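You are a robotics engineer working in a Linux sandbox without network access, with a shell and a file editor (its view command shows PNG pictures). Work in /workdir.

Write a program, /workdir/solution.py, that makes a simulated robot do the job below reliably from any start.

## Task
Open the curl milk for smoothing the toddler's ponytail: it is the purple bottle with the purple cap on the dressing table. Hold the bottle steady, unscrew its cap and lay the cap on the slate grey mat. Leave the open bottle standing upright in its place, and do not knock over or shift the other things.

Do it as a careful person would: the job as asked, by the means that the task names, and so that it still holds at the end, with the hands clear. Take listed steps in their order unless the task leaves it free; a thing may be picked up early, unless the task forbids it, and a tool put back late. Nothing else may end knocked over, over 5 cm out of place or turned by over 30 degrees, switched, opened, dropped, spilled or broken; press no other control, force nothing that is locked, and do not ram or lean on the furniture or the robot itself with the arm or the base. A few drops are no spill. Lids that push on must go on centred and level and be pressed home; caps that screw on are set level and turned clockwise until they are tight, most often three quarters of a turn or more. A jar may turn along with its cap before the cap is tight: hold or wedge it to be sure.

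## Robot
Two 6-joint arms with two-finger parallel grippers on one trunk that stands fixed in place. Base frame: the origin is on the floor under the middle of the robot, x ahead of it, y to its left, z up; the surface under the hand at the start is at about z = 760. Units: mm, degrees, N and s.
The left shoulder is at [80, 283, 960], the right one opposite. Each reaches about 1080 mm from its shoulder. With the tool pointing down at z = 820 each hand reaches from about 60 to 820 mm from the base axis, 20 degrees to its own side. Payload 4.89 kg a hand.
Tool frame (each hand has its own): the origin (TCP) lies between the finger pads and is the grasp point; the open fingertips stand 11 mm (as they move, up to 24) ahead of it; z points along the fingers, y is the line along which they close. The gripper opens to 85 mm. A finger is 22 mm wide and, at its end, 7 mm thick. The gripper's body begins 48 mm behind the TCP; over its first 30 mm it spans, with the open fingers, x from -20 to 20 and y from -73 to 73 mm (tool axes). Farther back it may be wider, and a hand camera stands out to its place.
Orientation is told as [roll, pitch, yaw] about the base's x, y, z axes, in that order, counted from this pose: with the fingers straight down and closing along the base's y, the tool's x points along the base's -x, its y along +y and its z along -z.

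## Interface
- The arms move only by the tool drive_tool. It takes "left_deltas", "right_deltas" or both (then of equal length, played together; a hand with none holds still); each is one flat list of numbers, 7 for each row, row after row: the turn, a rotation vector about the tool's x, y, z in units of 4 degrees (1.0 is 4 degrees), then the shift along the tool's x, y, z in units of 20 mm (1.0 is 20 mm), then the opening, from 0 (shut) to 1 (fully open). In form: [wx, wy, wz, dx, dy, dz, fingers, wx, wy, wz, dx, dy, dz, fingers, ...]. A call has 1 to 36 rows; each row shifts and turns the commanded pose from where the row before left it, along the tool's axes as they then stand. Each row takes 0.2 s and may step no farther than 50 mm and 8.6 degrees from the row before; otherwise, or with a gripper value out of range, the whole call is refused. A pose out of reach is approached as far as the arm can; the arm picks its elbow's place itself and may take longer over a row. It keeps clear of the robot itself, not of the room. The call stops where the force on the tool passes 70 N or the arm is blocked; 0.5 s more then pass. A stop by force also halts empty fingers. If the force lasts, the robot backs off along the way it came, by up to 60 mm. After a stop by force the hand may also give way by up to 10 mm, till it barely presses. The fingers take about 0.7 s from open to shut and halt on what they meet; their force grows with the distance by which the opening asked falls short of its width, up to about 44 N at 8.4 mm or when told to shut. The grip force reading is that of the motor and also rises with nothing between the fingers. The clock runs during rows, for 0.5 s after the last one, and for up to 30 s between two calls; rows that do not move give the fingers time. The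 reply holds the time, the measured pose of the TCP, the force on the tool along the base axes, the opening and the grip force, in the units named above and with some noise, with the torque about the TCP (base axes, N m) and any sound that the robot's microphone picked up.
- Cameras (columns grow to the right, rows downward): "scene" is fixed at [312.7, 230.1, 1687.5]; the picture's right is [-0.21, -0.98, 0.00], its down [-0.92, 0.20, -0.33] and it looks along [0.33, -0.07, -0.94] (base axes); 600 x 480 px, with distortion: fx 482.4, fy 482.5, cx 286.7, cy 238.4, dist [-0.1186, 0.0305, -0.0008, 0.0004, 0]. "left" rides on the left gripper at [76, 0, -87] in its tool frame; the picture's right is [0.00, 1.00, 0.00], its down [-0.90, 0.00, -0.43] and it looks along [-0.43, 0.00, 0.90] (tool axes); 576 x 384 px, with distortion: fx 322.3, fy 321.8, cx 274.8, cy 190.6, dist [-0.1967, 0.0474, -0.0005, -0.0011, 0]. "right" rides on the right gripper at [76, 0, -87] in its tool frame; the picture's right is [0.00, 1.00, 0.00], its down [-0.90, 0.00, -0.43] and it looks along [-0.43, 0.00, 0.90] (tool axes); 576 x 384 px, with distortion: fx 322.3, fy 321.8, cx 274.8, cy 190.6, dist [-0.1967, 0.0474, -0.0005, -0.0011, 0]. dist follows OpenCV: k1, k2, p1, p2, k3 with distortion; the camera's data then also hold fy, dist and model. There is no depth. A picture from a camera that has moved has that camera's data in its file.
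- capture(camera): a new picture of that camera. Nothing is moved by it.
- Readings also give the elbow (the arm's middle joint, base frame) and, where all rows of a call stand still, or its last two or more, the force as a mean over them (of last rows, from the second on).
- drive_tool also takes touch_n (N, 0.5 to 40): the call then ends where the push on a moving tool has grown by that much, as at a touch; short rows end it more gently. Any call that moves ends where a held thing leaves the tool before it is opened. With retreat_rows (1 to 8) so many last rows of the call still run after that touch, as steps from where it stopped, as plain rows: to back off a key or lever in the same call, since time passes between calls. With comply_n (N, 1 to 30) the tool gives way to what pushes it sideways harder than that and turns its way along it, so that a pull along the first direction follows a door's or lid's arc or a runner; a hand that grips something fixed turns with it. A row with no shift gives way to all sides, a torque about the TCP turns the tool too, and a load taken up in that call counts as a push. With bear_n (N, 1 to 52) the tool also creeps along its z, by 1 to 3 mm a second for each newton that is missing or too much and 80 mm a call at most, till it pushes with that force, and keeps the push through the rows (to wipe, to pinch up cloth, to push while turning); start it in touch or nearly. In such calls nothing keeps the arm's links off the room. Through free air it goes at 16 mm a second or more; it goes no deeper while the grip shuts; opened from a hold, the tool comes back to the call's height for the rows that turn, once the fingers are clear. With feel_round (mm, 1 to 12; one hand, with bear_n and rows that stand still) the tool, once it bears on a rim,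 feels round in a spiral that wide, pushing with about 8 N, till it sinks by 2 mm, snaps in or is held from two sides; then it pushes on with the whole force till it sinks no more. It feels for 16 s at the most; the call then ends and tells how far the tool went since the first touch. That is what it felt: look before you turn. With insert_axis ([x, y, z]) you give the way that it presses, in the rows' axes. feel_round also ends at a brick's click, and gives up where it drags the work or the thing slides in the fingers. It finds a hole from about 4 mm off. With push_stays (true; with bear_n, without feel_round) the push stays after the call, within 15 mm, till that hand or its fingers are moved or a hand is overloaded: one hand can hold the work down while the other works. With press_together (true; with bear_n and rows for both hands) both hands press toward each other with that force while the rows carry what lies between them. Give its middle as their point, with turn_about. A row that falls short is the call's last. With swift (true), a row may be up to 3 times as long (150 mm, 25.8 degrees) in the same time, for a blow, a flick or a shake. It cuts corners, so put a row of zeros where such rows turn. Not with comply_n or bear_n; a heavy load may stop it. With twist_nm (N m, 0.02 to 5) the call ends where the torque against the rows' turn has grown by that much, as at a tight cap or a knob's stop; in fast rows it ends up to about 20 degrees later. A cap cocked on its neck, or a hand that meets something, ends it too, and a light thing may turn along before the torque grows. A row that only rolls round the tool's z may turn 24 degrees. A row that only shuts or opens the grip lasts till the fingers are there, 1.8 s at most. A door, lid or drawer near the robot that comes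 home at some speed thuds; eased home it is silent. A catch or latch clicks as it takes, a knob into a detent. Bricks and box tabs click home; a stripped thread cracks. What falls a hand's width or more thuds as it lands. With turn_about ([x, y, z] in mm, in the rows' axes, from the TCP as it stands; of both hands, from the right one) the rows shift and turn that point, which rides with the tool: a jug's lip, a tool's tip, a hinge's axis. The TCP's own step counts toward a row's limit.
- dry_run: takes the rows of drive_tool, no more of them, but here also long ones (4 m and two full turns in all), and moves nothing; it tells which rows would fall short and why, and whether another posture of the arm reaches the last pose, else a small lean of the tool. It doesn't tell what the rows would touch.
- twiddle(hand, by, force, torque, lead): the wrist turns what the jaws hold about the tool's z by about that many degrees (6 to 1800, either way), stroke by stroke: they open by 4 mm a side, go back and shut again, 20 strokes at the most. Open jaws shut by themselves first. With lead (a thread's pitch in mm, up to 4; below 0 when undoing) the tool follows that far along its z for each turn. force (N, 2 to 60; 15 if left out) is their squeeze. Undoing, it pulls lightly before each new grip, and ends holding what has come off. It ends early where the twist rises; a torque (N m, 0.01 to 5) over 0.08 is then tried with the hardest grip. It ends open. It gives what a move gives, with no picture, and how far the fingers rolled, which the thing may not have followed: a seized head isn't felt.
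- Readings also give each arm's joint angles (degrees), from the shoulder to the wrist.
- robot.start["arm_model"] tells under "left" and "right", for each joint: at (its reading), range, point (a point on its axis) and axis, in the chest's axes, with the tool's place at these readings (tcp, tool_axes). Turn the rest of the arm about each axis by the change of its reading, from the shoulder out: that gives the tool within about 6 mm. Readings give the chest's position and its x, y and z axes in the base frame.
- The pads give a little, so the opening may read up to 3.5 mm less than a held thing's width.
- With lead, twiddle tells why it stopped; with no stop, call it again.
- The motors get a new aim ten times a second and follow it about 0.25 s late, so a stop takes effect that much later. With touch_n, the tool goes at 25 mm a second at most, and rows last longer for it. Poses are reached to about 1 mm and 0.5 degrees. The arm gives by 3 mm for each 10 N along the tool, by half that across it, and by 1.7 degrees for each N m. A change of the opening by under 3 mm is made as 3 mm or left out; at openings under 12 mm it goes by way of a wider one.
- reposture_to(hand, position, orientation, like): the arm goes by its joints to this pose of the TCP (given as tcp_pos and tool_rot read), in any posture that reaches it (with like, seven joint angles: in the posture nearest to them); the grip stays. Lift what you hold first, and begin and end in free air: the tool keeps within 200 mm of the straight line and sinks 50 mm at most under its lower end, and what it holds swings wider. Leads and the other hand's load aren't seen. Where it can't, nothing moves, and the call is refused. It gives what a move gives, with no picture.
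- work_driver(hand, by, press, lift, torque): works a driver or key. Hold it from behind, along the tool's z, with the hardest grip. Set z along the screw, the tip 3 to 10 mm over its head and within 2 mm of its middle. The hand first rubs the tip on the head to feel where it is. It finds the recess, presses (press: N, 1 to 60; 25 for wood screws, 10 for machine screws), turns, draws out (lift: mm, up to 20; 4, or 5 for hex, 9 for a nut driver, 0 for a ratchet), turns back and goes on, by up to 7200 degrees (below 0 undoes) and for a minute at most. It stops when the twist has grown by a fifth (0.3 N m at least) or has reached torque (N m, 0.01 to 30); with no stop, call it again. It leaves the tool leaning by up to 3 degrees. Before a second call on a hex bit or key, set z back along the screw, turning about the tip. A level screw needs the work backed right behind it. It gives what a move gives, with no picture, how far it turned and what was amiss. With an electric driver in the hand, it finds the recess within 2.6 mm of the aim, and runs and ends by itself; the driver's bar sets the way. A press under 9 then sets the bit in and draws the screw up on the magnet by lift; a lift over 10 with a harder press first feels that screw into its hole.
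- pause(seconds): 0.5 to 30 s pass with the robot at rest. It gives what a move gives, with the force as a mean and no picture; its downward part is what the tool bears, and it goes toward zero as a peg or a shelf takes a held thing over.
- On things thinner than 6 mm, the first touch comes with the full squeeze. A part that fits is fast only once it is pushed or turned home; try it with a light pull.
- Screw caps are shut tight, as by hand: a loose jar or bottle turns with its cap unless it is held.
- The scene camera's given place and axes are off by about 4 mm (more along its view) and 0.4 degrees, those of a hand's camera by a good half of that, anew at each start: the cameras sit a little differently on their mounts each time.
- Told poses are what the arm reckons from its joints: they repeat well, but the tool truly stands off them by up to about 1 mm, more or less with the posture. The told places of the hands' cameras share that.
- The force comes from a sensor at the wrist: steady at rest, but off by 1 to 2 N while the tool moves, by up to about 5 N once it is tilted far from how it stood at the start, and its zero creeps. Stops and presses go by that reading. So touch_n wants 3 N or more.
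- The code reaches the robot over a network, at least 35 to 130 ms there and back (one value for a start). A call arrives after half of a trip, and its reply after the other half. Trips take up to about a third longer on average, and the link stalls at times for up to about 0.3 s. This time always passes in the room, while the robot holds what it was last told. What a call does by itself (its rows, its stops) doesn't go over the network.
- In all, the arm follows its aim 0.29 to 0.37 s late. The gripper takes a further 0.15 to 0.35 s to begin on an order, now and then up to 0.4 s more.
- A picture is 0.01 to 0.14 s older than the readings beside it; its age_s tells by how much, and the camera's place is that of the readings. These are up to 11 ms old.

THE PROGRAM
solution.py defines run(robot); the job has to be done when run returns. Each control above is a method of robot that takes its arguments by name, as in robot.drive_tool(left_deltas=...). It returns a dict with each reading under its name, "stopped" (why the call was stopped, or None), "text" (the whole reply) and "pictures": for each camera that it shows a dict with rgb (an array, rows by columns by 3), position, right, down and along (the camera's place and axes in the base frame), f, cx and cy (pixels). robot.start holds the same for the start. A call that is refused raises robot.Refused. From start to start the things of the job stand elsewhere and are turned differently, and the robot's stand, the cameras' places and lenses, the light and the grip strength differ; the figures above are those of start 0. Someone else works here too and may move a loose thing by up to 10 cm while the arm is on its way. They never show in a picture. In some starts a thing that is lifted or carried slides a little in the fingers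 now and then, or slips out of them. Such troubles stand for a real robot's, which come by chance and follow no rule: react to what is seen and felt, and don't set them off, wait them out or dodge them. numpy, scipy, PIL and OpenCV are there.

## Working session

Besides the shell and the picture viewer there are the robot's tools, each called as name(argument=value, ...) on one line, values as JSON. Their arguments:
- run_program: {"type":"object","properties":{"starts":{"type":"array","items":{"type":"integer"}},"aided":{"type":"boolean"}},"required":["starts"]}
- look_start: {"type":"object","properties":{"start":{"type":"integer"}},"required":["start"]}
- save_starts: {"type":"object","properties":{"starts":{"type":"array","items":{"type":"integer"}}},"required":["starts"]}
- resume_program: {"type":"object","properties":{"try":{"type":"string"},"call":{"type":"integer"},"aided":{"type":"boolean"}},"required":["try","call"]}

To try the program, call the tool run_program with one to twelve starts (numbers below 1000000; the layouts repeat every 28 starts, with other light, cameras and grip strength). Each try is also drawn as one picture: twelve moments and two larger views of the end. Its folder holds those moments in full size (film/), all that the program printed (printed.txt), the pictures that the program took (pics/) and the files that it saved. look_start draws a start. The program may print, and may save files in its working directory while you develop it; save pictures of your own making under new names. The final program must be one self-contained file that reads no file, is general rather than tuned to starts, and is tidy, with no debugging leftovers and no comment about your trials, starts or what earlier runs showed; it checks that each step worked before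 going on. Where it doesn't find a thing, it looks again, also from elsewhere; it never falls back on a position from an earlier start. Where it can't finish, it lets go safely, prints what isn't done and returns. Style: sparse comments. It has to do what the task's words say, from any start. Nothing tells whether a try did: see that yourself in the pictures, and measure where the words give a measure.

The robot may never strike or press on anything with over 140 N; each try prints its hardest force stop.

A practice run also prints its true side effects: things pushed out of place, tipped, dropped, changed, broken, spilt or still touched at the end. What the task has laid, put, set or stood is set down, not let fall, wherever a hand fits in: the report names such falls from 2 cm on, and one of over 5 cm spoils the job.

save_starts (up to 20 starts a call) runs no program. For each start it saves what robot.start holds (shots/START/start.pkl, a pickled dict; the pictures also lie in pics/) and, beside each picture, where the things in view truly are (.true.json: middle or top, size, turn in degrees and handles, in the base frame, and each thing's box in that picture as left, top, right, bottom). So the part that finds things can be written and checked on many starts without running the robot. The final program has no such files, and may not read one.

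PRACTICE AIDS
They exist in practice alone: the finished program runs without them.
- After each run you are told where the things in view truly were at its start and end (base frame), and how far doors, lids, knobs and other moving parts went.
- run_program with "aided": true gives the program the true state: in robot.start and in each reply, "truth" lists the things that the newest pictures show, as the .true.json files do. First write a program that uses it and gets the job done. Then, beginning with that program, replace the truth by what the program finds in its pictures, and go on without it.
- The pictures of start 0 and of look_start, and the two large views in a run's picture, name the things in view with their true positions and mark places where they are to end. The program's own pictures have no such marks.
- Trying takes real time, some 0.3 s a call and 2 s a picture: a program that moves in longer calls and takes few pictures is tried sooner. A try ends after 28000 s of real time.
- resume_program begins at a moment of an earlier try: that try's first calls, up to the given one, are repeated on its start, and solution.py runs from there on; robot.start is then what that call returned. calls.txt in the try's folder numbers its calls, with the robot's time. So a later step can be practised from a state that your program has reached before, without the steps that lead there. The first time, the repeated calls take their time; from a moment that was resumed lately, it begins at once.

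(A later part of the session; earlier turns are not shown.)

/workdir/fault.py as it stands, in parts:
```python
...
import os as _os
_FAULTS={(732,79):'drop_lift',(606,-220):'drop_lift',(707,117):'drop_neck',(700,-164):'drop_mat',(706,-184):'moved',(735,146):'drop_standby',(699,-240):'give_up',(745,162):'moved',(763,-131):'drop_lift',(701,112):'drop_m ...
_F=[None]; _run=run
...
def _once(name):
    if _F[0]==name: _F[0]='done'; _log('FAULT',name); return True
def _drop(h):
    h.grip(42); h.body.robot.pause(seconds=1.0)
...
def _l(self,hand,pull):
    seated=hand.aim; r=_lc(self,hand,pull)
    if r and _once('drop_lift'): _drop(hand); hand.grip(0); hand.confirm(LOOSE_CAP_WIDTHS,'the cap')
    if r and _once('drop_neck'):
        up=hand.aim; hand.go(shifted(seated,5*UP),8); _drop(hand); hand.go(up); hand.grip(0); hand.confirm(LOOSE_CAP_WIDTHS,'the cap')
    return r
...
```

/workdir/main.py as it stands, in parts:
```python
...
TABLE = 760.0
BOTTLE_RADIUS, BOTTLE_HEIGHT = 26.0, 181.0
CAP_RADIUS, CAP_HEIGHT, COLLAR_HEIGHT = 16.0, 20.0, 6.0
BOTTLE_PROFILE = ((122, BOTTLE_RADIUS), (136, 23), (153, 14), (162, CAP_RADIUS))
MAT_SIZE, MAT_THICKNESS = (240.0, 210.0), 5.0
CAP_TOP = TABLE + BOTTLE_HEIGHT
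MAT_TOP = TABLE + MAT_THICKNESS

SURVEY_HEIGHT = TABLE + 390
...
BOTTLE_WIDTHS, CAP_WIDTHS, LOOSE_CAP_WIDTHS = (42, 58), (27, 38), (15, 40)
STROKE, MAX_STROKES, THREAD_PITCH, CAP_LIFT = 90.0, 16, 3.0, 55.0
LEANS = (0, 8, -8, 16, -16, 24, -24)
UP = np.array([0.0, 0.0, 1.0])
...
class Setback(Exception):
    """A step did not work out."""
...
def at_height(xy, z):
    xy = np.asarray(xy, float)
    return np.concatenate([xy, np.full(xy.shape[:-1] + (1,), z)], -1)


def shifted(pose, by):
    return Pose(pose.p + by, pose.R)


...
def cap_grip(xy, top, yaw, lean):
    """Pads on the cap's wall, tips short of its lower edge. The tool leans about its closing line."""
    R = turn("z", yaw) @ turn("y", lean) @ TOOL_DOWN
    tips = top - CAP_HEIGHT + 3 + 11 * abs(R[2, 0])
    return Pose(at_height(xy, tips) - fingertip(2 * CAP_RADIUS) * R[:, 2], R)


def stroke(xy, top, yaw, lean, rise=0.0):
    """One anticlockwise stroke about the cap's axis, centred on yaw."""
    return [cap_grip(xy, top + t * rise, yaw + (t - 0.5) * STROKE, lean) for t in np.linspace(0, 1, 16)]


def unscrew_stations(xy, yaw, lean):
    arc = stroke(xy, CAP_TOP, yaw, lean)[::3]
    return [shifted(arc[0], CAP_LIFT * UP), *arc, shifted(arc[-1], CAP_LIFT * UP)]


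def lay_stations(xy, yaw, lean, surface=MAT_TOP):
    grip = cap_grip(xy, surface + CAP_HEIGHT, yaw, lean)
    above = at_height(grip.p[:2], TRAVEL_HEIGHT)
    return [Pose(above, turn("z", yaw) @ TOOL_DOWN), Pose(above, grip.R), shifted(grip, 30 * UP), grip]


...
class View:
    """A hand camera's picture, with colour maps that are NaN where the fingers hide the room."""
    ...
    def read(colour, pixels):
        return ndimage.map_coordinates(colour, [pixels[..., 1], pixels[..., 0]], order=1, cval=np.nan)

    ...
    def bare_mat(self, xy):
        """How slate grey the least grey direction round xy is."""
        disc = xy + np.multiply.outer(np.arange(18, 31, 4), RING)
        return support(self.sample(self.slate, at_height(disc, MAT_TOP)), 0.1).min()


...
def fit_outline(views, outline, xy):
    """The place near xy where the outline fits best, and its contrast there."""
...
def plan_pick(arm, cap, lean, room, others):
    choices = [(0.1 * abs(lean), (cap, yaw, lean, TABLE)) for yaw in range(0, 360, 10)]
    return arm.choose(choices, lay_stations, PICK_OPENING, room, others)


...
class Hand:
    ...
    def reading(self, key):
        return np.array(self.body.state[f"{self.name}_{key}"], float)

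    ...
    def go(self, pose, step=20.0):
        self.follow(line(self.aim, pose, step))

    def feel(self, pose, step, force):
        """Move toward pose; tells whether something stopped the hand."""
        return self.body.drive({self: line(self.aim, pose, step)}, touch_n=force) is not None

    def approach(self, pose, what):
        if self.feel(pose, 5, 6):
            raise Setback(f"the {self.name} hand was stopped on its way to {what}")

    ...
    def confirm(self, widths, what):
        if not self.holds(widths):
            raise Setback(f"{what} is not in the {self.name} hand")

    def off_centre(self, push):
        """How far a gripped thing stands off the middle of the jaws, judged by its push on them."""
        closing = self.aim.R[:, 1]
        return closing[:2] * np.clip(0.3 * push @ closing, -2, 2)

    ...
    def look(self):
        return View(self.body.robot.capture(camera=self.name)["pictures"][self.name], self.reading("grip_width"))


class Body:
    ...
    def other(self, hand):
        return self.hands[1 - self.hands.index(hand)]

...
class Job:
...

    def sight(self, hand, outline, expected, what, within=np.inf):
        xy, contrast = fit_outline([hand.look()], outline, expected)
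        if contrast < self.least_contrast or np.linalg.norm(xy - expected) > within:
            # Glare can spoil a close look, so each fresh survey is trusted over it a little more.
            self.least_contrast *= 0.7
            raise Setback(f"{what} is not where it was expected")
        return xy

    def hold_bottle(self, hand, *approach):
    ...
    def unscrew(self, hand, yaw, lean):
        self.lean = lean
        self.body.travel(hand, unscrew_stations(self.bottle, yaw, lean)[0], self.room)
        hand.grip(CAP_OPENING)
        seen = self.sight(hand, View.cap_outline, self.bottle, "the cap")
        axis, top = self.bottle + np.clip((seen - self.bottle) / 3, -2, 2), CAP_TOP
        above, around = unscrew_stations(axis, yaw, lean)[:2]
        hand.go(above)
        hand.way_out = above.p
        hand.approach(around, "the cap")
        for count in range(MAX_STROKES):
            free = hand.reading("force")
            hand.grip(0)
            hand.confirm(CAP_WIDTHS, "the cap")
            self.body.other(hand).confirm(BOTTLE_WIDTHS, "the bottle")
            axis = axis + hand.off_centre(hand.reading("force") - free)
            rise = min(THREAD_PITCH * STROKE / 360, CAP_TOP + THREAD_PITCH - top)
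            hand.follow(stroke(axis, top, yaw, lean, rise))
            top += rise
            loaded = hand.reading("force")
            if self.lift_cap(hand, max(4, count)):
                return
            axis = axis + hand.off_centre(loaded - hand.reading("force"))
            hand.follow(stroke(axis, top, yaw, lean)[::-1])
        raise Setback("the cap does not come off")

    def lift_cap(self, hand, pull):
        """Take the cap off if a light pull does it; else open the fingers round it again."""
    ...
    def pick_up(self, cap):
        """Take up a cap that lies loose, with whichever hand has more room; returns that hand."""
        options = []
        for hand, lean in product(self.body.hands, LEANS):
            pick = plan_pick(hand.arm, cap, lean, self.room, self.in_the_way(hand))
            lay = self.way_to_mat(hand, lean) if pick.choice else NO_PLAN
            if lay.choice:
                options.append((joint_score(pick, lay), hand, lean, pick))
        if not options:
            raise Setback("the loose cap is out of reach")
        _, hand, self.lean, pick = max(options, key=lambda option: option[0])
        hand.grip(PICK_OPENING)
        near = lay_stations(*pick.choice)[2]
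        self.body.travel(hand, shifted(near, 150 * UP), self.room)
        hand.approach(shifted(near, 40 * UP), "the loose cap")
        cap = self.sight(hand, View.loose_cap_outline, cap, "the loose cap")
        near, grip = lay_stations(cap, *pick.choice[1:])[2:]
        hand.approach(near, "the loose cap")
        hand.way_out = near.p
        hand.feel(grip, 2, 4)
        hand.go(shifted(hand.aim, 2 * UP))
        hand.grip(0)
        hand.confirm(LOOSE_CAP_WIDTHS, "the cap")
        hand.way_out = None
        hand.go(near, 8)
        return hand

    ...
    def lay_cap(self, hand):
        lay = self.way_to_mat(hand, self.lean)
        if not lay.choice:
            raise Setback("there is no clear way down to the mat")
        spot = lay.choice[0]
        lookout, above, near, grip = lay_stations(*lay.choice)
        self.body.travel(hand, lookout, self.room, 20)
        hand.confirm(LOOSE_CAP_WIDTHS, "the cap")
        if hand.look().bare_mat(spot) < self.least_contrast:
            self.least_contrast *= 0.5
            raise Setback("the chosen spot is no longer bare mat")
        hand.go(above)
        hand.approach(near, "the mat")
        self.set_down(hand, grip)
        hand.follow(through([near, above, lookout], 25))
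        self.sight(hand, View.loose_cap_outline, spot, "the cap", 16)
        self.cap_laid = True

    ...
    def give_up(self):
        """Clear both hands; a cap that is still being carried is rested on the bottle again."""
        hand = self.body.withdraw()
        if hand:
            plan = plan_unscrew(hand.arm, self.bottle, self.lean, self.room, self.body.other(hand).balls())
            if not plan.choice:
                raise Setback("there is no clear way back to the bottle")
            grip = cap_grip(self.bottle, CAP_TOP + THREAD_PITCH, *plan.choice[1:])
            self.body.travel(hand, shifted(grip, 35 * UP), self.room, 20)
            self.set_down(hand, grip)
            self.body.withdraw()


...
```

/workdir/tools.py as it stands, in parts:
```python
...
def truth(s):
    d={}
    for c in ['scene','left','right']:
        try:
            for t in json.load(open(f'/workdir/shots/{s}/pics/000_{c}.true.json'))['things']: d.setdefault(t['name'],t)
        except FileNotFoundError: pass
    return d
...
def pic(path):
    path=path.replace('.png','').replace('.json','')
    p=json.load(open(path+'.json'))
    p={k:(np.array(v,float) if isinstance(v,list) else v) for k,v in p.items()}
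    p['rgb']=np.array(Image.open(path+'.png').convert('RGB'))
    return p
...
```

```bash
cd /workdir && grep -v survey runs/010_start24/log.txt | grep -v "^\* " | sed -n '/hold_bottle.grip/,$p' | sed 's/open_bottle\.//; s/err \[[^]]*\] \[[^]]*\]//; s/stopped in row.*TOUCH/T/' | awk '/TRUE/{print " ->" $0; next}{printf "\n%s", $0}' | sed 's/  */ /g' | grep -v '^$' | grep -v "park\|approach" | cut -c1-230 | head -90
```

```text
 89.3 _h.hold_bottle.grip._dw r 3 [ 609. -226.8 858.7] F [ 1.8 -3.1 -1.3] w 60.5 0.1 -> TRUE [('bottle', [606.0, -220.0, 849.0], -38.0, 0), ('le cap', [606.0, -220.0, 931.0], -38.0, 0)] [ 1.8 -3.1 -1.3] [3.1 1.7 0.1] 60.5
 91.3 _h.hold_bottle.grip._dw r 3 [ 609.2 -227.1 858.9] F [ 1.6 -3.4 -0.9] w 49.9 28.7 -> TRUE [('bottle', [606.0, -220.0, 849.0], -38.0, 0), ('le cap', [606.0, -220.0, 932.0], -38.0, 0)] [ 1.6 -3.4 -0.9] [3. 1.5 0. ] 49.9
 97.9 unscrew.travel._dw l 28 [ 611. -215.4 1004.8] F [ 0.2 -0.5 -0.6] w 85.2 0.1 -> TRUE [('bottle', [606.0, -220.0, 849.0], -38.0, 0), ('le cap', [606.0, -220.0, 932.0], -38.0, 0)] [ 1.9 -3.6 -1.3] [ 3.4 1.9 -0.1] 49.9
 100.1 unscrew.grip._dw l 3 [ 611. -215.4 1004.9] F [ 0.5 -0.6 -0.5] w 46.5 0.0 -> TRUE [('bottle', [606.0, -220.0, 849.0], -38.0, 0), ('le cap', [606.0, -220.0, 932.0], -38.0, 0)] [ 2.4 -3.6 -1.2] [3.4 2.2 0.4] 49.9
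 101.4 unscrew.go._dw l 1 [ 609.2 -214.3 1002.9] F [ 0.3 -0.7 -0.4] w 46.5 0.0 -> TRUE [('bottle', [606.0, -220.0, 849.0], -38.0, 0), ('le cap', [606.0, -220.0, 932.0], -38.0, 0)] [ 2.1 -3.8 -1.2] [3.3 2. 0.2] 49.9
 106.6 unscrew.grip._dw l 3 [ 607.5 -214.6 947.9] F [-0.3 -0.2 -0.7] w 31.6 30.1 -> TRUE [('bottle', [606.0, -220.0, 849.0], -38.0, 0), ('le cap', [606.0, -220.0, 932.0], -38.0, 0)] [ 2. -3.6 -1.5] [3.2 2.3 0.6] 49.9
 110.8 unscrew._dw l 16 [ 600.8 -219.1 948.9] F [-0.6 0.1 0.3] w 31.6 29.9 -> TRUE [('bottle', [606.0, -220.0, 849.0], -38.0, 0), ('le cap', [606.0, -220.0, 933.0], 52.0, 0)] [ 2.2 -2.2 2.7] [2.8 1.8 0.7] 49.9
 112.2 unscrew._l.lift_cap.feel._dw l 14 [ 600.8 -219.3 949. ] F [-0.6 0.2 0.3] w 31.6 30.1 T -> TRUE [('bottle', [606.0, -220.0, 849.0], -38.0, 0), ('le cap', [606.0, -220.0, 933.0], 52.0, 0)] [ 1.6 -3.2 -0.8] [3.4 2.1 0.1] 49.9
 113.4 unscrew._l.lift_cap.go._dw l 1 [ 600.7 -219.2 949. ] F [0. 0.3 0.3] w 31.6 29.5 -> TRUE [('bottle', [606.0, -220.0, 849.0], -38.0, 0), ('le cap', [606.0, -220.0, 933.0], 52.0, 0)] [ 1.5 -3. -1.7] [3.6 2.4 0.5] 49.9
 115.4 unscrew._l.lift_cap.grip._dw l 3 [ 600.7 -219.2 949. ] F [0. 0. 0.4] w 46.5 0.1 -> TRUE [('bottle', [606.0, -220.0, 849.0], -38.0, 0), ('le cap', [606.0, -220.0, 933.0], 52.0, 0)] [ 1.1 -2.7 -1.4] [3.2 2.1 0.1] 49.9
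 119.6 unscrew._dw l 16 [ 607.2 -215. 948.9] F [ 0.1 -0.5 -0.6] w 46.5 0.1 -> TRUE [('bottle', [606.0, -220.0, 849.0], -38.0, 0), ('le cap', [606.0, -220.0, 933.0], 52.0, 0)] [ 1.5 -2.6 -1. ] [2.7 2.1 0.5] 49.9
 121.8 unscrew.grip._dw l 3 [ 607.3 -215.1 949.1] F [ 0.8 -0.5 -0.5] w 31.3 30.3 -> TRUE [('bottle', [606.0, -220.0, 849.0], -38.0, 0), ('le cap', [606.0, -220.0, 933.0], 51.0, 0)] [ 1. -3. -1.2] [3. 2. 0.3] 49.9
 126.0 unscrew._dw l 16 [ 600.7 -218.4 950. ] F [-0.8 -1.3 2.7] w 31.3 29.6 -> TRUE [('bottle', [606.0, -220.0, 849.0], -38.0, 0), ('le cap', [606.0, -220.0, 933.0], 141.0, 0)] [ 2.6 -1.4 -1.2] [ 2.7 1.7 -0.2] 49.9
 127.7 unscrew._l.lift_cap.feel._dw l 14 [ 600.7 -218.6 950. ] F [-0.7 -0.6 -1.2] w 31.3 29.7 T -> TRUE [('bottle', [606.0, -220.0, 849.0], -38.0, 0), ('le cap', [606.0, -220.0, 934.0], 141.0, 0)] [ 2.5 -2.1 -1.2] [2.4 2.1 0.4] 49
 128.9 unscrew._l.lift_cap.go._dw l 1 [ 600.6 -218.6 950. ] F [-0.2 -0.8 -0.1] w 31.3 30.4 -> TRUE [('bottle', [606.0, -220.0, 849.0], -38.0, 0), ('le cap', [606.0, -220.0, 934.0], 141.0, 0)] [ 2.1 -2.5 -1.4] [2.4 2.2 0.4] 49.9
 130.9 unscrew._l.lift_cap.grip._dw l 3 [ 600.7 -218.6 950. ] F [ 0. 0.1 -0.2] w 45.9 0.0 -> TRUE [('bottle', [606.0, -220.0, 849.0], -38.0, 0), ('le cap', [606.0, -220.0, 934.0], 141.0, 0)] [ 1.9 -3.1 -1.6] [3.1 2.3 0.3] 49.9
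 135.1 unscrew._dw l 16 [ 608.1 -215.4 950.5] F [ 0.1 -0.4 -0.7] w 45.9 0.1 -> TRUE [('bottle', [606.0, -220.0, 849.0], -38.0, 0), ('le cap', [606.0, -220.0, 934.0], 141.0, 0)] [ 1.9 -2.8 -1.8] [3.1 2.2 0.4] 49.9
 137.3 unscrew.grip._dw l 3 [ 607.8 -215.4 950.6] F [-0.1 -0.3 -0.6] w 31.6 29.1 -> TRUE [('bottle', [606.0, -220.0, 849.0], -38.0, 0), ('le cap', [606.0, -220.0, 933.0], 141.0, 0)] [ 2.7 -3.1 -1.2] [2.3 2. 0.9] 49.9
 141.5 unscrew._dw l 16 [ 600.7 -218.9 951.5] F [-0.3 -0.3 3.7] w 31.6 30.0 -> TRUE [('bottle', [606.0, -220.0, 849.0], -38.0, 0), ('le cap', [606.0, -220.0, 935.0], -129.0, 0)] [ 2. -2.8 -1.5] [2.8 1.5 0.5] 49.9
 143.4 unscrew._l.lift_cap.feel._dw l 14 [ 600.8 -219. 951.5] F [ 0.5 -0.8 -2.1] w 31.6 30.0 T -> TRUE [('bottle', [606.0, -220.0, 849.0], -38.0, 0), ('le cap', [606.0, -220.0, 935.0], -129.0, 0)] [ 0.9 -2.1 -0.9] [2.1 0.7 0.3] 49
 144.6 unscrew._l.lift_cap.go._dw l 1 [ 600.7 -219. 951.5] F [ 0. -0.4 2.3] w 31.6 29.8 -> TRUE [('bottle', [606.0, -220.0, 849.0], -38.0, 0), ('le cap', [606.0, -220.0, 935.0], -129.0, 0)] [ 1.9 -2.6 -1.4] [2.4 1.6 0.8] 49.9
 146.6 unscrew._l.lift_cap.grip._dw l 3 [ 600.7 -218.9 950.7] F [-0.2 -0.2 0. ] w 46.5 0.2 -> TRUE [('bottle', [606.0, -220.0, 849.0], -38.0, 0), ('le cap', [606.0, -220.0, 935.0], -129.0, 0)] [ 1.7 -2.9 -1.1] [2.6 1.5 0.4] 49.9
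 150.8 unscrew._dw l 16 [ 606.8 -215.2 951. ] F [ 0.1 -0.2 -0.5] w 46.5 0.0 -> TRUE [('bottle', [606.0, -220.0, 849.0], -38.0, 0), ('le cap', [606.0, -220.0, 935.0], -129.0, 0)] [ 1.9 -3.3 -1. ] [2.7 1.7 0.4] 49.9
 152.8 unscrew.grip._dw l 3 [ 607. -215.2 951.2] F [ 1.2 -0.2 -0.2] w 31.3 29.3 -> TRUE [('bottle', [606.0, -220.0, 849.0], -38.0, 0), ('le cap', [606.0, -220.0, 935.0], -130.0, 0)] [ 1.1 -2.8 -1. ] [2.9 1.3 0.5] 49.9
 156.9 unscrew._dw l 16 [ 601.7 -218.9 951.2] F [-0.5 0.5 3.1] w 31.3 29.4 -> TRUE [('bottle', [606.0, -220.0, 849.0], -38.0, 0), ('le cap', [607.0, -220.0, 935.0], -40.0, 0)] [ 3.2 -3. -1. ] [2.9 2.2 0.5] 49.9
 160.7 unscrew._l.lift_cap.feel._dw l 14 [ 601.5 -219.6 964.8] F [ 0.1 -0.1 -0.3] w 31.3 30.0 -> TRUE [('bottle', [606.0, -220.0, 849.0], -38.0, 0), ('le cap', [607.0, -221.0, 948.0], -40.0, 0)] [ 2. -2.9 -1.3] [3.2 2. 0.5] 49.9
 162.9 unscrew._l.lift_cap.go._dw l 6 [ 601.4 -219.6 1006.4] F [0.1 0. 0. ] w 31.3 29.5 -> TRUE [('bottle', [606.0, -220.0, 849.0], -38.0, 0), ('le cap', [607.0, -221.0, 990.0], -40.0, 0)] [ 1.7 -3.1 -1.3] [3.2 1.8 0. ] 49.9
FAULT drop_lift
 164.9 unscrew._l._drop.grip._dw l 3 [ 601.4 -219.6 1006.3] F [ 0. -0.1 -0.1] w 41.9 0.1 -> TRUE [('bottle', [606.0, -220.0, 849.0], -38.0, 0), ('le cap', [606.0, -220.0, 935.0], -40.0, 0)] [ 2.1 -2.7 -1.3] [2.9 2.1 0.6] 49.9
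 168.7 unscrew._l.grip._dw l 3 [ 601.5 -219.6 1006.3] F [ 0.1 -0.1 0. ] w 0.0 24.5 -> TRUE [('bottle', [606.0, -220.0, 849.0], -38.0, 0), ('le cap', [606.0, -220.0, 935.0], -40.0, 0)] [ 1.9 -3. -1.3] [3.1 2. 0.4] 49.9
SETBACK the cap is not in the left hand
 177.9 withdraw.grip._dw l 3 [ 381.8 357.4 1152.6] F [ 0.2 -0.1 -0.4] w 84.9 0.0 -> TRUE [('bottle', [606.0, -220.0, 849.0], -38.0, 0), ('le cap', [606.0, -220.0, 935.0], -40.0, 0)] [ 1.7 -2.9 -1.3] [3.1 2.1 0.3] 49.9
 193.6 withdraw.grip._dw r 3 [ 379.3 -356.3 1149.3] F [0. 0. 0.1] w 85.2 0.1 
 260.8 _h.hold_bottle.travel._dw r 25 [ 630.2 -272.2 1021.6] F [ 2.1 -2.9 -0.8] w 85.2 0.1 
 276.2 _h.hold_bottle.grip._dw r 3 [ 609.6 -227.5 858.3] F [ 1.6 -3.3 -1.1] w 60.5 0.2 -> TRUE [('bottle', [606.0, -220.0, 849.0], -38.0, 0), ('le cap', [606.0, -220.0, 935.0], -40.0, 0)] [ 1.6 -3.3 -1.1] [3.3 1.6 0.1] 60.5
 278.2 _h.hold_bottle.grip._dw r 3 [ 609.7 -227.7 858.5] F [ 2.1 -3.4 -1. ] w 49.9 29.3 -> TRUE [('bottle', [606.0, -220.0, 849.0], -38.0, 0), ('le cap', [606.0, -220.0, 935.0], -40.0, 0)] [ 2.1 -3.4 -1. ] [3.2 2. 0.6] 49.9
 284.8 unscrew.travel._dw l 28 [ 606.7 -217.6 1002.9] F [ 0.2 -0.7 -0.2] w 84.9 0.1 -> TRUE [('bottle', [606.0, -220.0, 849.0], -38.0, 0), ('le cap', [606.0, -220.0, 935.0], -40.0, 0)] [ 1.8 -3.5 -1.1] [3.2 1.8 0.2] 49.9
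 287.0 unscrew.grip._dw l 3 [ 606.6 -217.6 1002.9] F [ 0.4 -0.7 -0.3] w 45.9 0.0 -> TRUE [('bottle', [606.0, -220.0, 849.0], -38.0, 0), ('le cap', [606.0, -220.0, 935.0], -40.0, 0)] [ 1.9 -3.2 -1. ] [3.1 1.7 0.4] 49.9
 288.3 unscrew.go._dw l 1 [ 607.9 -215.6 1002.9] F [ 0.1 -0.7 -0.6] w 45.9 0.2 -> TRUE [('bottle', [606.0, -220.0, 849.0], -38.0, 0), ('le cap', [606.0, -220.0, 935.0], -40.0, 0)] [ 1.8 -3.2 -1.3] [3.1 1.8 0.4] 49.9
 293.7 unscrew.grip._dw l 3 [ 608.6 -215.7 949.2] F [-2.4 0.1 1.6] w 31.6 29.4 -> TRUE [('bottle', [607.0, -221.0, 849.0], -38.0, 0), ('le cap', [607.0, -221.0, 935.0], -40.0, 0)] [ 3.4 -4.1 -1.3] [ 3.2 1.4 -0.4] 49.9
 297.9 unscrew._dw l 16 [ 599.3 -222.3 949.7] F [ -2.4 -12.3 2.8] w 31.3 30.0 -> TRUE [('bottle', [612.0, -229.0, 850.0], 5.0, 2), ('le cap', [612.0, -226.0, 935.0], 6.0, 2)] [ 4.1 10.1 -0.1] [0.8 2.7 4.2] 49.3
 299.4 unscrew._l.lift_cap.feel._dw l 14 [ 599.2 -222.6 949.7] F [-0.9 -1.9 -0.1] w 31.3 29.7 T -> TRUE [('bottle', [612.0, -229.0, 850.0], 5.0, 2), ('le cap', [612.0, -226.0, 935.0], 6.0, 2)] [ 2.1 -2.8 -0.2] [2.4 1.7 0.6] 49.3
 300.6 unscrew._l.lift_cap.go._dw l 1 [ 599.1 -222.5 949.7] F [-0.5 -0.8 2.2] w 31.3 29.4 -> TRUE [('bottle', [612.0, -229.0, 850.0], 5.0, 2), ('le cap', [612.0, -226.0, 935.0], 6.0, 2)] [ 1.6 -3.2 -1.3] [4.1 1.8 0.4] 49.3
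 302.6 unscrew._l.lift_cap.grip._dw l 3 [ 599.1 -222.5 949. ] F [-0.2 -0.7 0. ] w 46.5 0.0 -> TRUE [('bottle', [612.0, -229.0, 850.0], 5.0, 2), ('le cap', [612.0, -226.0, 935.0], 5.0, 2)] [ 1.2 -3.2 -1.1] [ 3.7 1.6 -0.5] 49.3
 306.8 unscrew._dw l 16 [ 606.7 -217.2 949. ] F [ 0.1 -0.6 -0.7] w 46.5 0.0 -> TRUE [('bottle', [612.0, -229.0, 850.0], 5.0, 2), ('le cap', [612.0, -226.0, 935.0], 5.0, 2)] [ 0.8 -3.1 -1.1] [ 3.7 1.2 -0.7] 49.3
 308.8 unscrew.grip._dw l 3 [ 609.5 -216.9 951.5] F [ 7.8 -2. 1.8] w 31.6 29.4 -> TRUE [('bottle', [610.0, -228.0, 850.0], 5.0, 3), ('le cap', [608.0, -224.0, 935.0], 5.0, 3)] [-7.1 -0.8 1. ] [ 4.7 -2.4 -0.5] 49.3
 313.0 unscrew._dw l 16 [ 604.5 -219. 951.4] F [6.4 4.7 4. ] w 31.6 29.6 -> TRUE [('bottle', [606.0, -220.0, 850.0], 43.0, 3), ('le cap', [602.0, -218.0, 935.0], 44.0, 3)] [-4.7 -9.1 -0.9] [ 7.3 -4.5 6.7] 49.3
 314.6 unscrew._l.lift_cap.feel._dw l 14 [ 604.6 -219.2 951.4] F [0.4 0. 0. ] w 31.6 30.0 T -> TRUE [('bottle', [606.0, -219.0, 850.0], 44.0, 3), ('le cap', [602.0, -218.0, 935.0], 44.0, 3)] [ 1.2 -3.1 -1.5] [4.4 1. 1.2] 48.7
 315.8 unscrew._l.lift_cap.go._dw l 1 [ 604.6 -219.2 951.3] F [ 0.1 -0.3 2.5] w 31.6 29.5 -> TRUE [('bottle', [606.0, -219.0, 850.0], 44.0, 3), ('le cap', [602.0, -218.0, 935.0], 44.0, 3)] [ 2. -2.5 -1.4] [4. 1.1 0.8] 48.7
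 317.8 unscrew._l.lift_cap.grip._dw l 3 [ 604.8 -219.4 949.3] F [-0.4 -0.3 0.2] w 46.5 0.1 -> TRUE [('bottle', [606.0, -219.0, 850.0], 43.0, 3), ('le cap', [602.0, -218.0, 935.0], 44.0, 3)] [ 1.9 -2.6 -1.4] [ 3.9 1.4 -0.2] 48.7
 322.0 unscrew._dw l 16 [ 609.5 -215.4 950.3] F [ 0.2 -0.7 -0.7] w 46.5 0.0 -> TRUE [('bottle', [606.0, -219.0, 850.0], 43.0, 3), ('le cap', [602.0, -218.0, 935.0], 44.0, 3)] [ 1.7 -2.5 -1.3] [ 3.4 1.3 -0.1] 48.7
 324.0 unscrew.grip._dw l 3 [ 607.7 -215.9 951.8] F [-4.3 -0.3 2.5] w 31.3 30.0 -> TRUE [('bottle', [607.0, -220.0, 849.0], 43.0, 0), ('le cap', [606.0, -221.0, 935.0], 43.0, 0)] [ 6. -4. -1.4] [ 2.8 4. -0.6] 48.7
 328.3 unscrew._dw l 16 [ 597.5 -222.9 952.2] F [-8.2 -7.6 3. ] w 30.7 29.6 -> TRUE [('bottle', [610.0, -224.0, 850.0], 60.0, 5), ('le cap', [615.0, -228.0, 935.0], 61.0, 5)] [9.2 3.7 0.3] [-2.6 7.9 5.4] 50.5
 329.9 unscrew._l.lift_cap.feel._dw l 14 [ 597.4 -222.8 952.2] F [-0.6 -0.6 0.1] w 30.7 29.5 T -> TRUE [('bottle', [610.0, -224.0, 850.0], 60.0, 4), ('le cap', [615.0, -228.0, 935.0], 60.0, 4)] [ 2.6 -3.1 -0.8] [3. 2.3 0.6] 50.5
 331.1 unscrew._l.lift_cap.go._dw l 1 [ 597.4 -222.7 952.2] F [-1. -0.1 3.5] w 30.7 29.8 -> TRUE [('bottle', [610.0, -224.0, 850.0], 60.0, 4), ('le cap', [615.0, -228.0, 935.0], 60.0, 4)] [ 2.1 -3.1 -1.5] [3. 2. 0.4] 49.9
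 333.1 unscrew._l.lift_cap.grip._dw l 3 [ 597.2 -222.7 950.4] F [-0.3 -0.2 0.1] w 45.9 0.0 -> TRUE [('bottle', [609.0, -223.0, 850.0], 60.0, 4), ('le cap', [614.0, -228.0, 935.0], 60.0, 4)] [ 1.1 -3.2 -1.7] [ 3.5 1.9 -0.2] 49.9
 337.3 unscrew._dw l 16 [ 608.9 -216.8 950.8] F [ 2.4 0. -0.8] w 46.5 0.8 -> TRUE [('bottle', [609.0, -224.0, 850.0], 60.0, 4), ('le cap', [613.0, -228.0, 935.0], 38.0, 4)] [-1.3 -3.8 -1.3] [ 3.4 -0.1 -0.7] 49.9
 339.5 unscrew.grip._dw l 3 [ 609.6 -216.3 952.4] F [6.5 0.5 2.1] w 31.3 30.1 -> TRUE [('bottle', [608.0, -223.0, 849.0], 60.0, 0), ('le cap', [608.0, -224.0, 934.0], 29.0, 0)] [-4.8 -4.1 -1.2] [ 4.1 -2.7 -0.5] 49.9
 343.7 unscrew._dw l 16 [ 601.1 -221.6 952.5] F [ 1.8 -0.1 3.2] w 31.3 29.9 -> TRUE [('bottle', [609.0, -223.0, 849.0], 60.0, 1), ('le cap', [609.0, -223.0, 935.0], 119.0, 0)] [-1.4 -3. -1.5] [ 2.3 -0.1 -0.1] 49.9
 347.6 unscrew._l.lift_cap.feel._dw l 14 [ 601.3 -222. 964.8] F [ 0.9 -0.3 -0.7] w 31.3 29.3 -> TRUE [('bottle', [609.0, -223.0, 850.0], 60.0, 1), ('le cap', [609.0, -223.0, 947.0], 119.0, 1)] [ 0.1 -2.9 -1.5] [ 3.2 0.4 -0.4] 49.9
 349.8 unscrew._l.lift_cap.go._dw l 6 [ 600.8 -222. 1006.3] F [-0.6 -0.3 -0.1] w 31.3 29.6 -> TRUE [('bottle', [610.0, -223.0, 850.0], 60.0, 1), ('le cap', [609.0, -224.0, 988.0], 119.0, 1)] [ 1.5 -3.1 -1.4] [ 3.4 1.5 -0.3] 49.9
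 356.7 _la2.lay_cap.travel._dw l 27 [ 448.9 94.3 1110.2] F [-0.3 -0.4 -0.4] w 31.3 29.4 -> TRUE [('bottle', [610.0, -223.0, 850.0], 60.0, 1), ('le cap', [451.0, 93.0, 1091.0], 88.0, 17)] [ 1.7 -3. -1.3] [3.2 1.6 0. ] 49.9
 358.4 _la2.lay_cap.go._dw l 3 [ 449. 94.4 1110.4] F [-0.1 -0.8 -0.3] w 31.3 28.8 -> TRUE [('bottle', [610.0, -223.0, 850.0], 60.0, 1), ('le cap', [455.0, 89.0, 1092.0], 89.0, 1)] [ 1.6 -3.1 -1.2] [ 3.2 1.4 -0.2] 49.9
 376.8 _la2.lay_cap._sd2.set_down.feel._dw l 28 [448.3 95.1 793.2] F [ 0.1 -0.8 0.1] w 31.3 29.3 T -> TRUE [('bottle', [609.0, -223.0, 849.0], 60.0, 1), ('le cap', [454.0, 90.0, 775.0], 89.0, 1)] [ 1.7 -3.1 -1.2] [ 3. 1.4 -0.1] 49
 378.8 _la2.lay_cap._sd2.set_down.back_out.grip._dw l 3 [448.3 95.1 793.2] F [-0.2 -0.6 -0.3] w 38.4 0.1 -> TRUE [('bottle', [609.0, -223.0, 849.0], 60.0, 1), ('le cap', [454.0, 90.0, 775.0], 89.0, 0)] [ 1.8 -3.2 -1.2] [ 3.1 1.6 -
 380.6 _la2.lay_cap._sd2.set_down.back_out.grip._dw l 3 [448.3 95.1 793.2] F [-0.1 -0.7 -0.2] w 50.5 0.0 -> TRUE [('bottle', [609.0, -223.0, 849.0], 60.0, 1), ('le cap', [454.0, 90.0, 775.0], 89.0, 0)] [ 2.1 -3. -1.6] [3.2 1.9 0.4
 382.3 _la2.lay_cap._sd2.set_down.back_out.go._dw l 4 [450.7 95. 822.4] F [-0.1 -0.8 -0.4] w 50.5 0.1 -> TRUE [('bottle', [609.0, -223.0, 849.0], 60.0, 1), ('le cap', [454.0, 90.0, 775.0], 89.0, 0)] [ 1.8 -2.9 -1.4] [2.9 1.9 0.3] 
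 386.3 _la2.lay_cap._dw l 15 [ 449.5 94.3 1109.8] F [-0.4 -0.1 -0.5] w 50.5 0.1 -> TRUE [('bottle', [609.0, -223.0, 849.0], 60.0, 1)] [ 1.8 -3. -1.5] [3.3 1.7 0.2] 49.9
 388.4 release_bottle.back_out.grip._dw r 3 [ 609.4 -222.4 858.3] F [ 1.7 -3.1 -1.4] w 57.4 0.1 -> TRUE [('bottle', [608.0, -223.0, 849.0], 60.0, 0)] [ 1.7 -3.1 -1.4] [ 3.2 1.7 -0.1] 57.4
 390.4 release_bottle.back_out.grip._dw r 3 [ 609.4 -222.4 858.4] F [ 1.8 -3.4 -1.5] w 79.0 0.0 -> TRUE [('bottle', [608.0, -223.0, 849.0], 60.0, 0)] [ 1.8 -3.4 -1.5] [ 3.5 1.8 -0.1] 79.0
 393.3 release_bottle.back_out.go._dw r 9 [ 630.4 -273.6 891.4] F [ 2. -2.3 -1.5] w 79.0 0.0 -> TRUE [('bottle', [608.0, -223.0, 849.0], 60.0, 0)] [ 2. -2.3 -1.5] [2.8 2.2 0.5] 79.0
 399.3 withdraw.grip._dw l 3 [ 381.1 356.7 1150. ] F [-0.6 -0.5 -0.3] w 85.2 0.0 
 407.9 withdraw.grip._dw r 3 [ 380.2 -357.3 1149.8] F [ 0.4 -0.1 0. ] w 85.2 0.1 
```

```bash
cd /workdir && grep -h "\* bare" runs/*/log.txt runs/*/printed.txt | sort | uniq -c; cat > t17.py <<'E'
import glob,re,numpy as np,main as M
from tools import pic
for f in sorted(glob.glob('runs/0*/log.txt')):
    L=[l for l in open(f) if 'loose_cap_outline 1 ' in l]
    if not L: continue
    cap=np.array(re.findall(r'\[([^]]*)\]',L[-1])[1].split(),float)
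    out=[]
    for g in sorted(glob.glob(f[:-7]+'pics/*_*t.png'))[::-1][:14]:
        p=pic(g)
        if abs(p['position'][2]-1197)<8 and np.linalg.norm(p['position'][:2]-cap)<110:
            v=M.View(p,50); out.append(round(float(v.bare_mat(cap)),2)); break
    print(f,cap,out)
E
python t17.py
```

```text
      1 * bare 0.79
      1 * bare 0.81
      1 * bare 0.82
      1 * bare 0.86
      1 * bare 0.95
      3 * bare 0.96
      4 * bare 0.97
     13 * bare 0.98
runs/007_start116/log.txt [432.7 146. ] [0.54]
runs/007_start119/log.txt [455.3 167.3] [0.7]
runs/007_start124/log.txt [424.3 139.7] [0.73]
runs/007_start130/log.txt [426.7 134.7] [0.73]
runs/007_start132/log.txt [424.7 117.7] [0.52]
runs/007_start136/log.txt [472.3 102.7] [0.65]
runs/008_start140/log.txt [424. 133.] [0.73]
runs/008_start144/log.txt [426.7 130.7] [0.7]
runs/008_start146/log.txt [425. 132.] [0.58]
runs/008_start152/log.txt [428.7 136. ] [0.71]
runs/008_start157/log.txt [453. 150.] [0.73]
runs/008_start158/log.txt [422.  132.7] [0.71]
runs/008_start161/log.txt [484.6 119.3] [0.71]
runs/008_start165/log.txt [423.7 132. ] [0.58]
runs/009_start0/log.txt [425.7 133. ] [0.7]
runs/009_start24/log.txt [456.  89.] [0.69]
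runs/009_start25/log.txt [469.  181.7] [0.69]
runs/009_start4/log.txt [429. 133.] [0.65]
runs/009_start6/log.txt [424.3 122.7] [0.63]
runs/010_start17/log.txt [453.7 166.4] [0.64]
runs/010_start24/log.txt [452.  91.] [0.73]
```

```bash
cd /workdir && cp main.py main_v4.py && python - <<'E'
s=open('main.py').read()
def rep(a,b,n=1):
    global s
    assert s.count(a)==n,(a,s.count(a))
    s=s.replace(a,b)
rep('''def lay_stations(xy, yaw, lean, surface=MAT_TOP):
    grip = cap_grip(xy, surface + CAP_HEIGHT, yaw, lean)''','''def lay_stations(xy, yaw, lean):
    grip = cap_grip(xy, MAT_TOP + CAP_HEIGHT, yaw, lean)''')
rep("(cap, yaw, lean, TABLE)","(cap, yaw, lean)")
rep('''        hand.feel(grip, 2, 4)
        hand.go(shifted(hand.aim, 2 * UP))
''','''        if hand.feel(grip, 2, 4):
            hand.go(shifted(hand.aim, 5 * UP))
''')
rep("np.arange(18, 31, 4)","[22, 26, 30]")
rep('''    def sight(self, hand, outline, expected, what, within=np.inf):
        xy, contrast = fit_outline([hand.look()], outline, expected)
        if contrast < self.least_contrast or np.linalg.norm(xy - expected) > within:
            # Glare can spoil a close look, so each fresh survey is trusted over it a little more.
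            self.least_contrast *= 0.7
            raise Setback(f"{what} is not where it was expected")
        return xy
''','''    def expect(self, contrast, what):
        if contrast < self.least_contrast:
            # Glare can spoil a close look, so each fresh survey is trusted over it a little more.
            self.least_contrast *= 0.7
            raise Setback(f"{what} is not where it was expected")

    def sight(self, hand, outline, expected, what, within=np.inf):
        xy, contrast = fit_outline([hand.look()], outline, expected)
        self.expect(contrast if np.linalg.norm(xy - expected) < within else 0, what)
        return xy

    def sight_mat(self, hand, xy):
        self.expect(hand.look().bare_mat(xy) / 2, "the mat")
''')
rep('''        if hand.look().bare_mat(spot) < self.least_contrast:
            self.least_contrast *= 0.5
            raise Setback("the chosen spot is no longer bare mat")
''','''        self.sight_mat(hand, spot)
''')
rep('''        self.sight(hand, View.loose_cap_outline, spot, "the cap", 16)
''','''        self.sight_mat(hand, self.sight(hand, View.loose_cap_outline, spot, "the cap", 16))
''')
rep('''            axis = axis + hand.off_centre(hand.reading("force") - free)
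            rise = min(THREAD_PITCH * STROKE / 360, CAP_TOP + THREAD_PITCH - top)
''','''            axis = axis + hand.off_centre(hand.reading("force") - free)
            rise = min(THREAD_PITCH * STROKE / 360, LOOSE_TOP - top)
''')
rep("CAP_TOP = TABLE + BOTTLE_HEIGHT\n","CAP_TOP = TABLE + BOTTLE_HEIGHT\nLOOSE_TOP = CAP_TOP + THREAD_PITCH\n")
rep("CAP_RADIUS, CAP_HEIGHT, COLLAR_HEIGHT = 16.0, 20.0, 6.0","CAP_RADIUS, CAP_HEIGHT, COLLAR_HEIGHT, THREAD_PITCH = 16.0, 20.0, 6.0, 3.0")
rep("STROKE, MAX_STROKES, THREAD_PITCH, CAP_LIFT = 90.0, 16, 3.0, 55.0","STROKE, MAX_STROKES, CAP_LIFT, LIGHT_PULL = 90.0, 16, 55.0, 4")
rep("cap_grip(self.bottle, CAP_TOP + THREAD_PITCH,","cap_grip(self.bottle, LOOSE_TOP,")
rep('''        axis, top = self.bottle + np.clip((seen - self.bottle) / 3, -2, 2), CAP_TOP
        above, around = unscrew_stations(axis, yaw, lean)[:2]
        hand.go(above)
        hand.way_out = above.p
        hand.approach(around, "the cap")
''','''        axis = self.bottle + np.clip((seen - self.bottle) / 3, -2, 2)
        top = LOOSE_TOP if self.unscrewed else CAP_TOP
        above = unscrew_stations(axis, yaw, lean)[0]
        hand.go(above)
        hand.way_out = above.p
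        hand.approach(stroke(axis, top, yaw, lean)[0], "the cap")
        # A cap that has dropped back on the neck may need no turning.
        if self.unscrewed:
            hand.grip(0)
            if self.lift_cap(hand, LIGHT_PULL):
                return
''')
rep("max(4, count)","max(LIGHT_PULL, count)")
open('main.py','w').write(s)

f=open('fault.py').read()
f=f.replace("_FAULTS={","_FAULTS={(577,-198):'drop_side',(627,-220):'drop_side',(727,84):'drop_mat',(679,-154):'drop_shoulder',(735,146):'drop_side',").replace(",(735,146):'drop_standby'","").replace("(732,79):'drop_lift',","")
f=f.replace("    if r and _once('drop_neck'):","""    if r and _once('drop_side'):
        hand.go(shifted(hand.aim,50*at_height(self.body.other(hand).aim.R[:2,2],0)/0.84)); _drop(hand); hand.grip(0); hand.confirm(LOOSE_CAP_WIDTHS,'the cap')
    if r and _once('drop_shoulder'):
        hand.go(shifted(hand.aim,np.array([15.,0,0]))); _drop(hand); hand.grip(0); hand.confirm(LOOSE_CAP_WIDTHS,'the cap')
    if r and _once('drop_neck'):""")
open('fault.py','w').write(f)
E
python t17.py | awk '{print $NF}' | tr '\n' ' '; cat main.py debug.py fault.py > solution.py; python - <<'E'
import sys; sys.path.insert(0,'/workdir')
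from tools import truth
for s in range(28):
    t=truth(s); b=[v for k,v in t.items() if 'purple' in k]; print(s,b[0]['centre'][:2] if b else None,end='; ')
E
```

```text
[0.71] [0.92] [0.97] [0.95] [0.69] [0.85] [0.96] [0.92] [0.77] [0.94] [0.93] [0.94] [0.93] [0.76] [0.91] [0.91] [0.92] [0.86] [0.78] [0.83] [0.96] 0 [707.0, 117.0]; 1 [710.0, 132.0]; 2 [651.0, -179.0]; 3 [637.0, -166.0]; 4 [732.0, 78.0]; 5 [576.0, -194.0]; 6 [706.0, -184.0]; 7 [745.0, 162.0]; 8 [716.0, 91.0]; 9 [747.0, 93.0]; 10 [715.0, 105.0]; 11 [686.0, -143.0]; 12 [735.0, 147.0]; 13 [718.0, -151.0]; 14 [607.0, -194.0]; 15 [706.0, 132.0]; 16 [683.0, -153.0]; 17 [763.0, -131.0]; 18 [727.0, 84.0]; 19 [581.0, -170.0]; 20 [701.0, 112.0]; 21 [699.0, -239.0]; 22 [623.0, -181.0]; 23 [571.0, -171.0]; 24 [606.0, -220.0]; 25 [700.0, -164.0]; 26 [629.0, -221.0]; 27 [580.0, -201.0]; 
```

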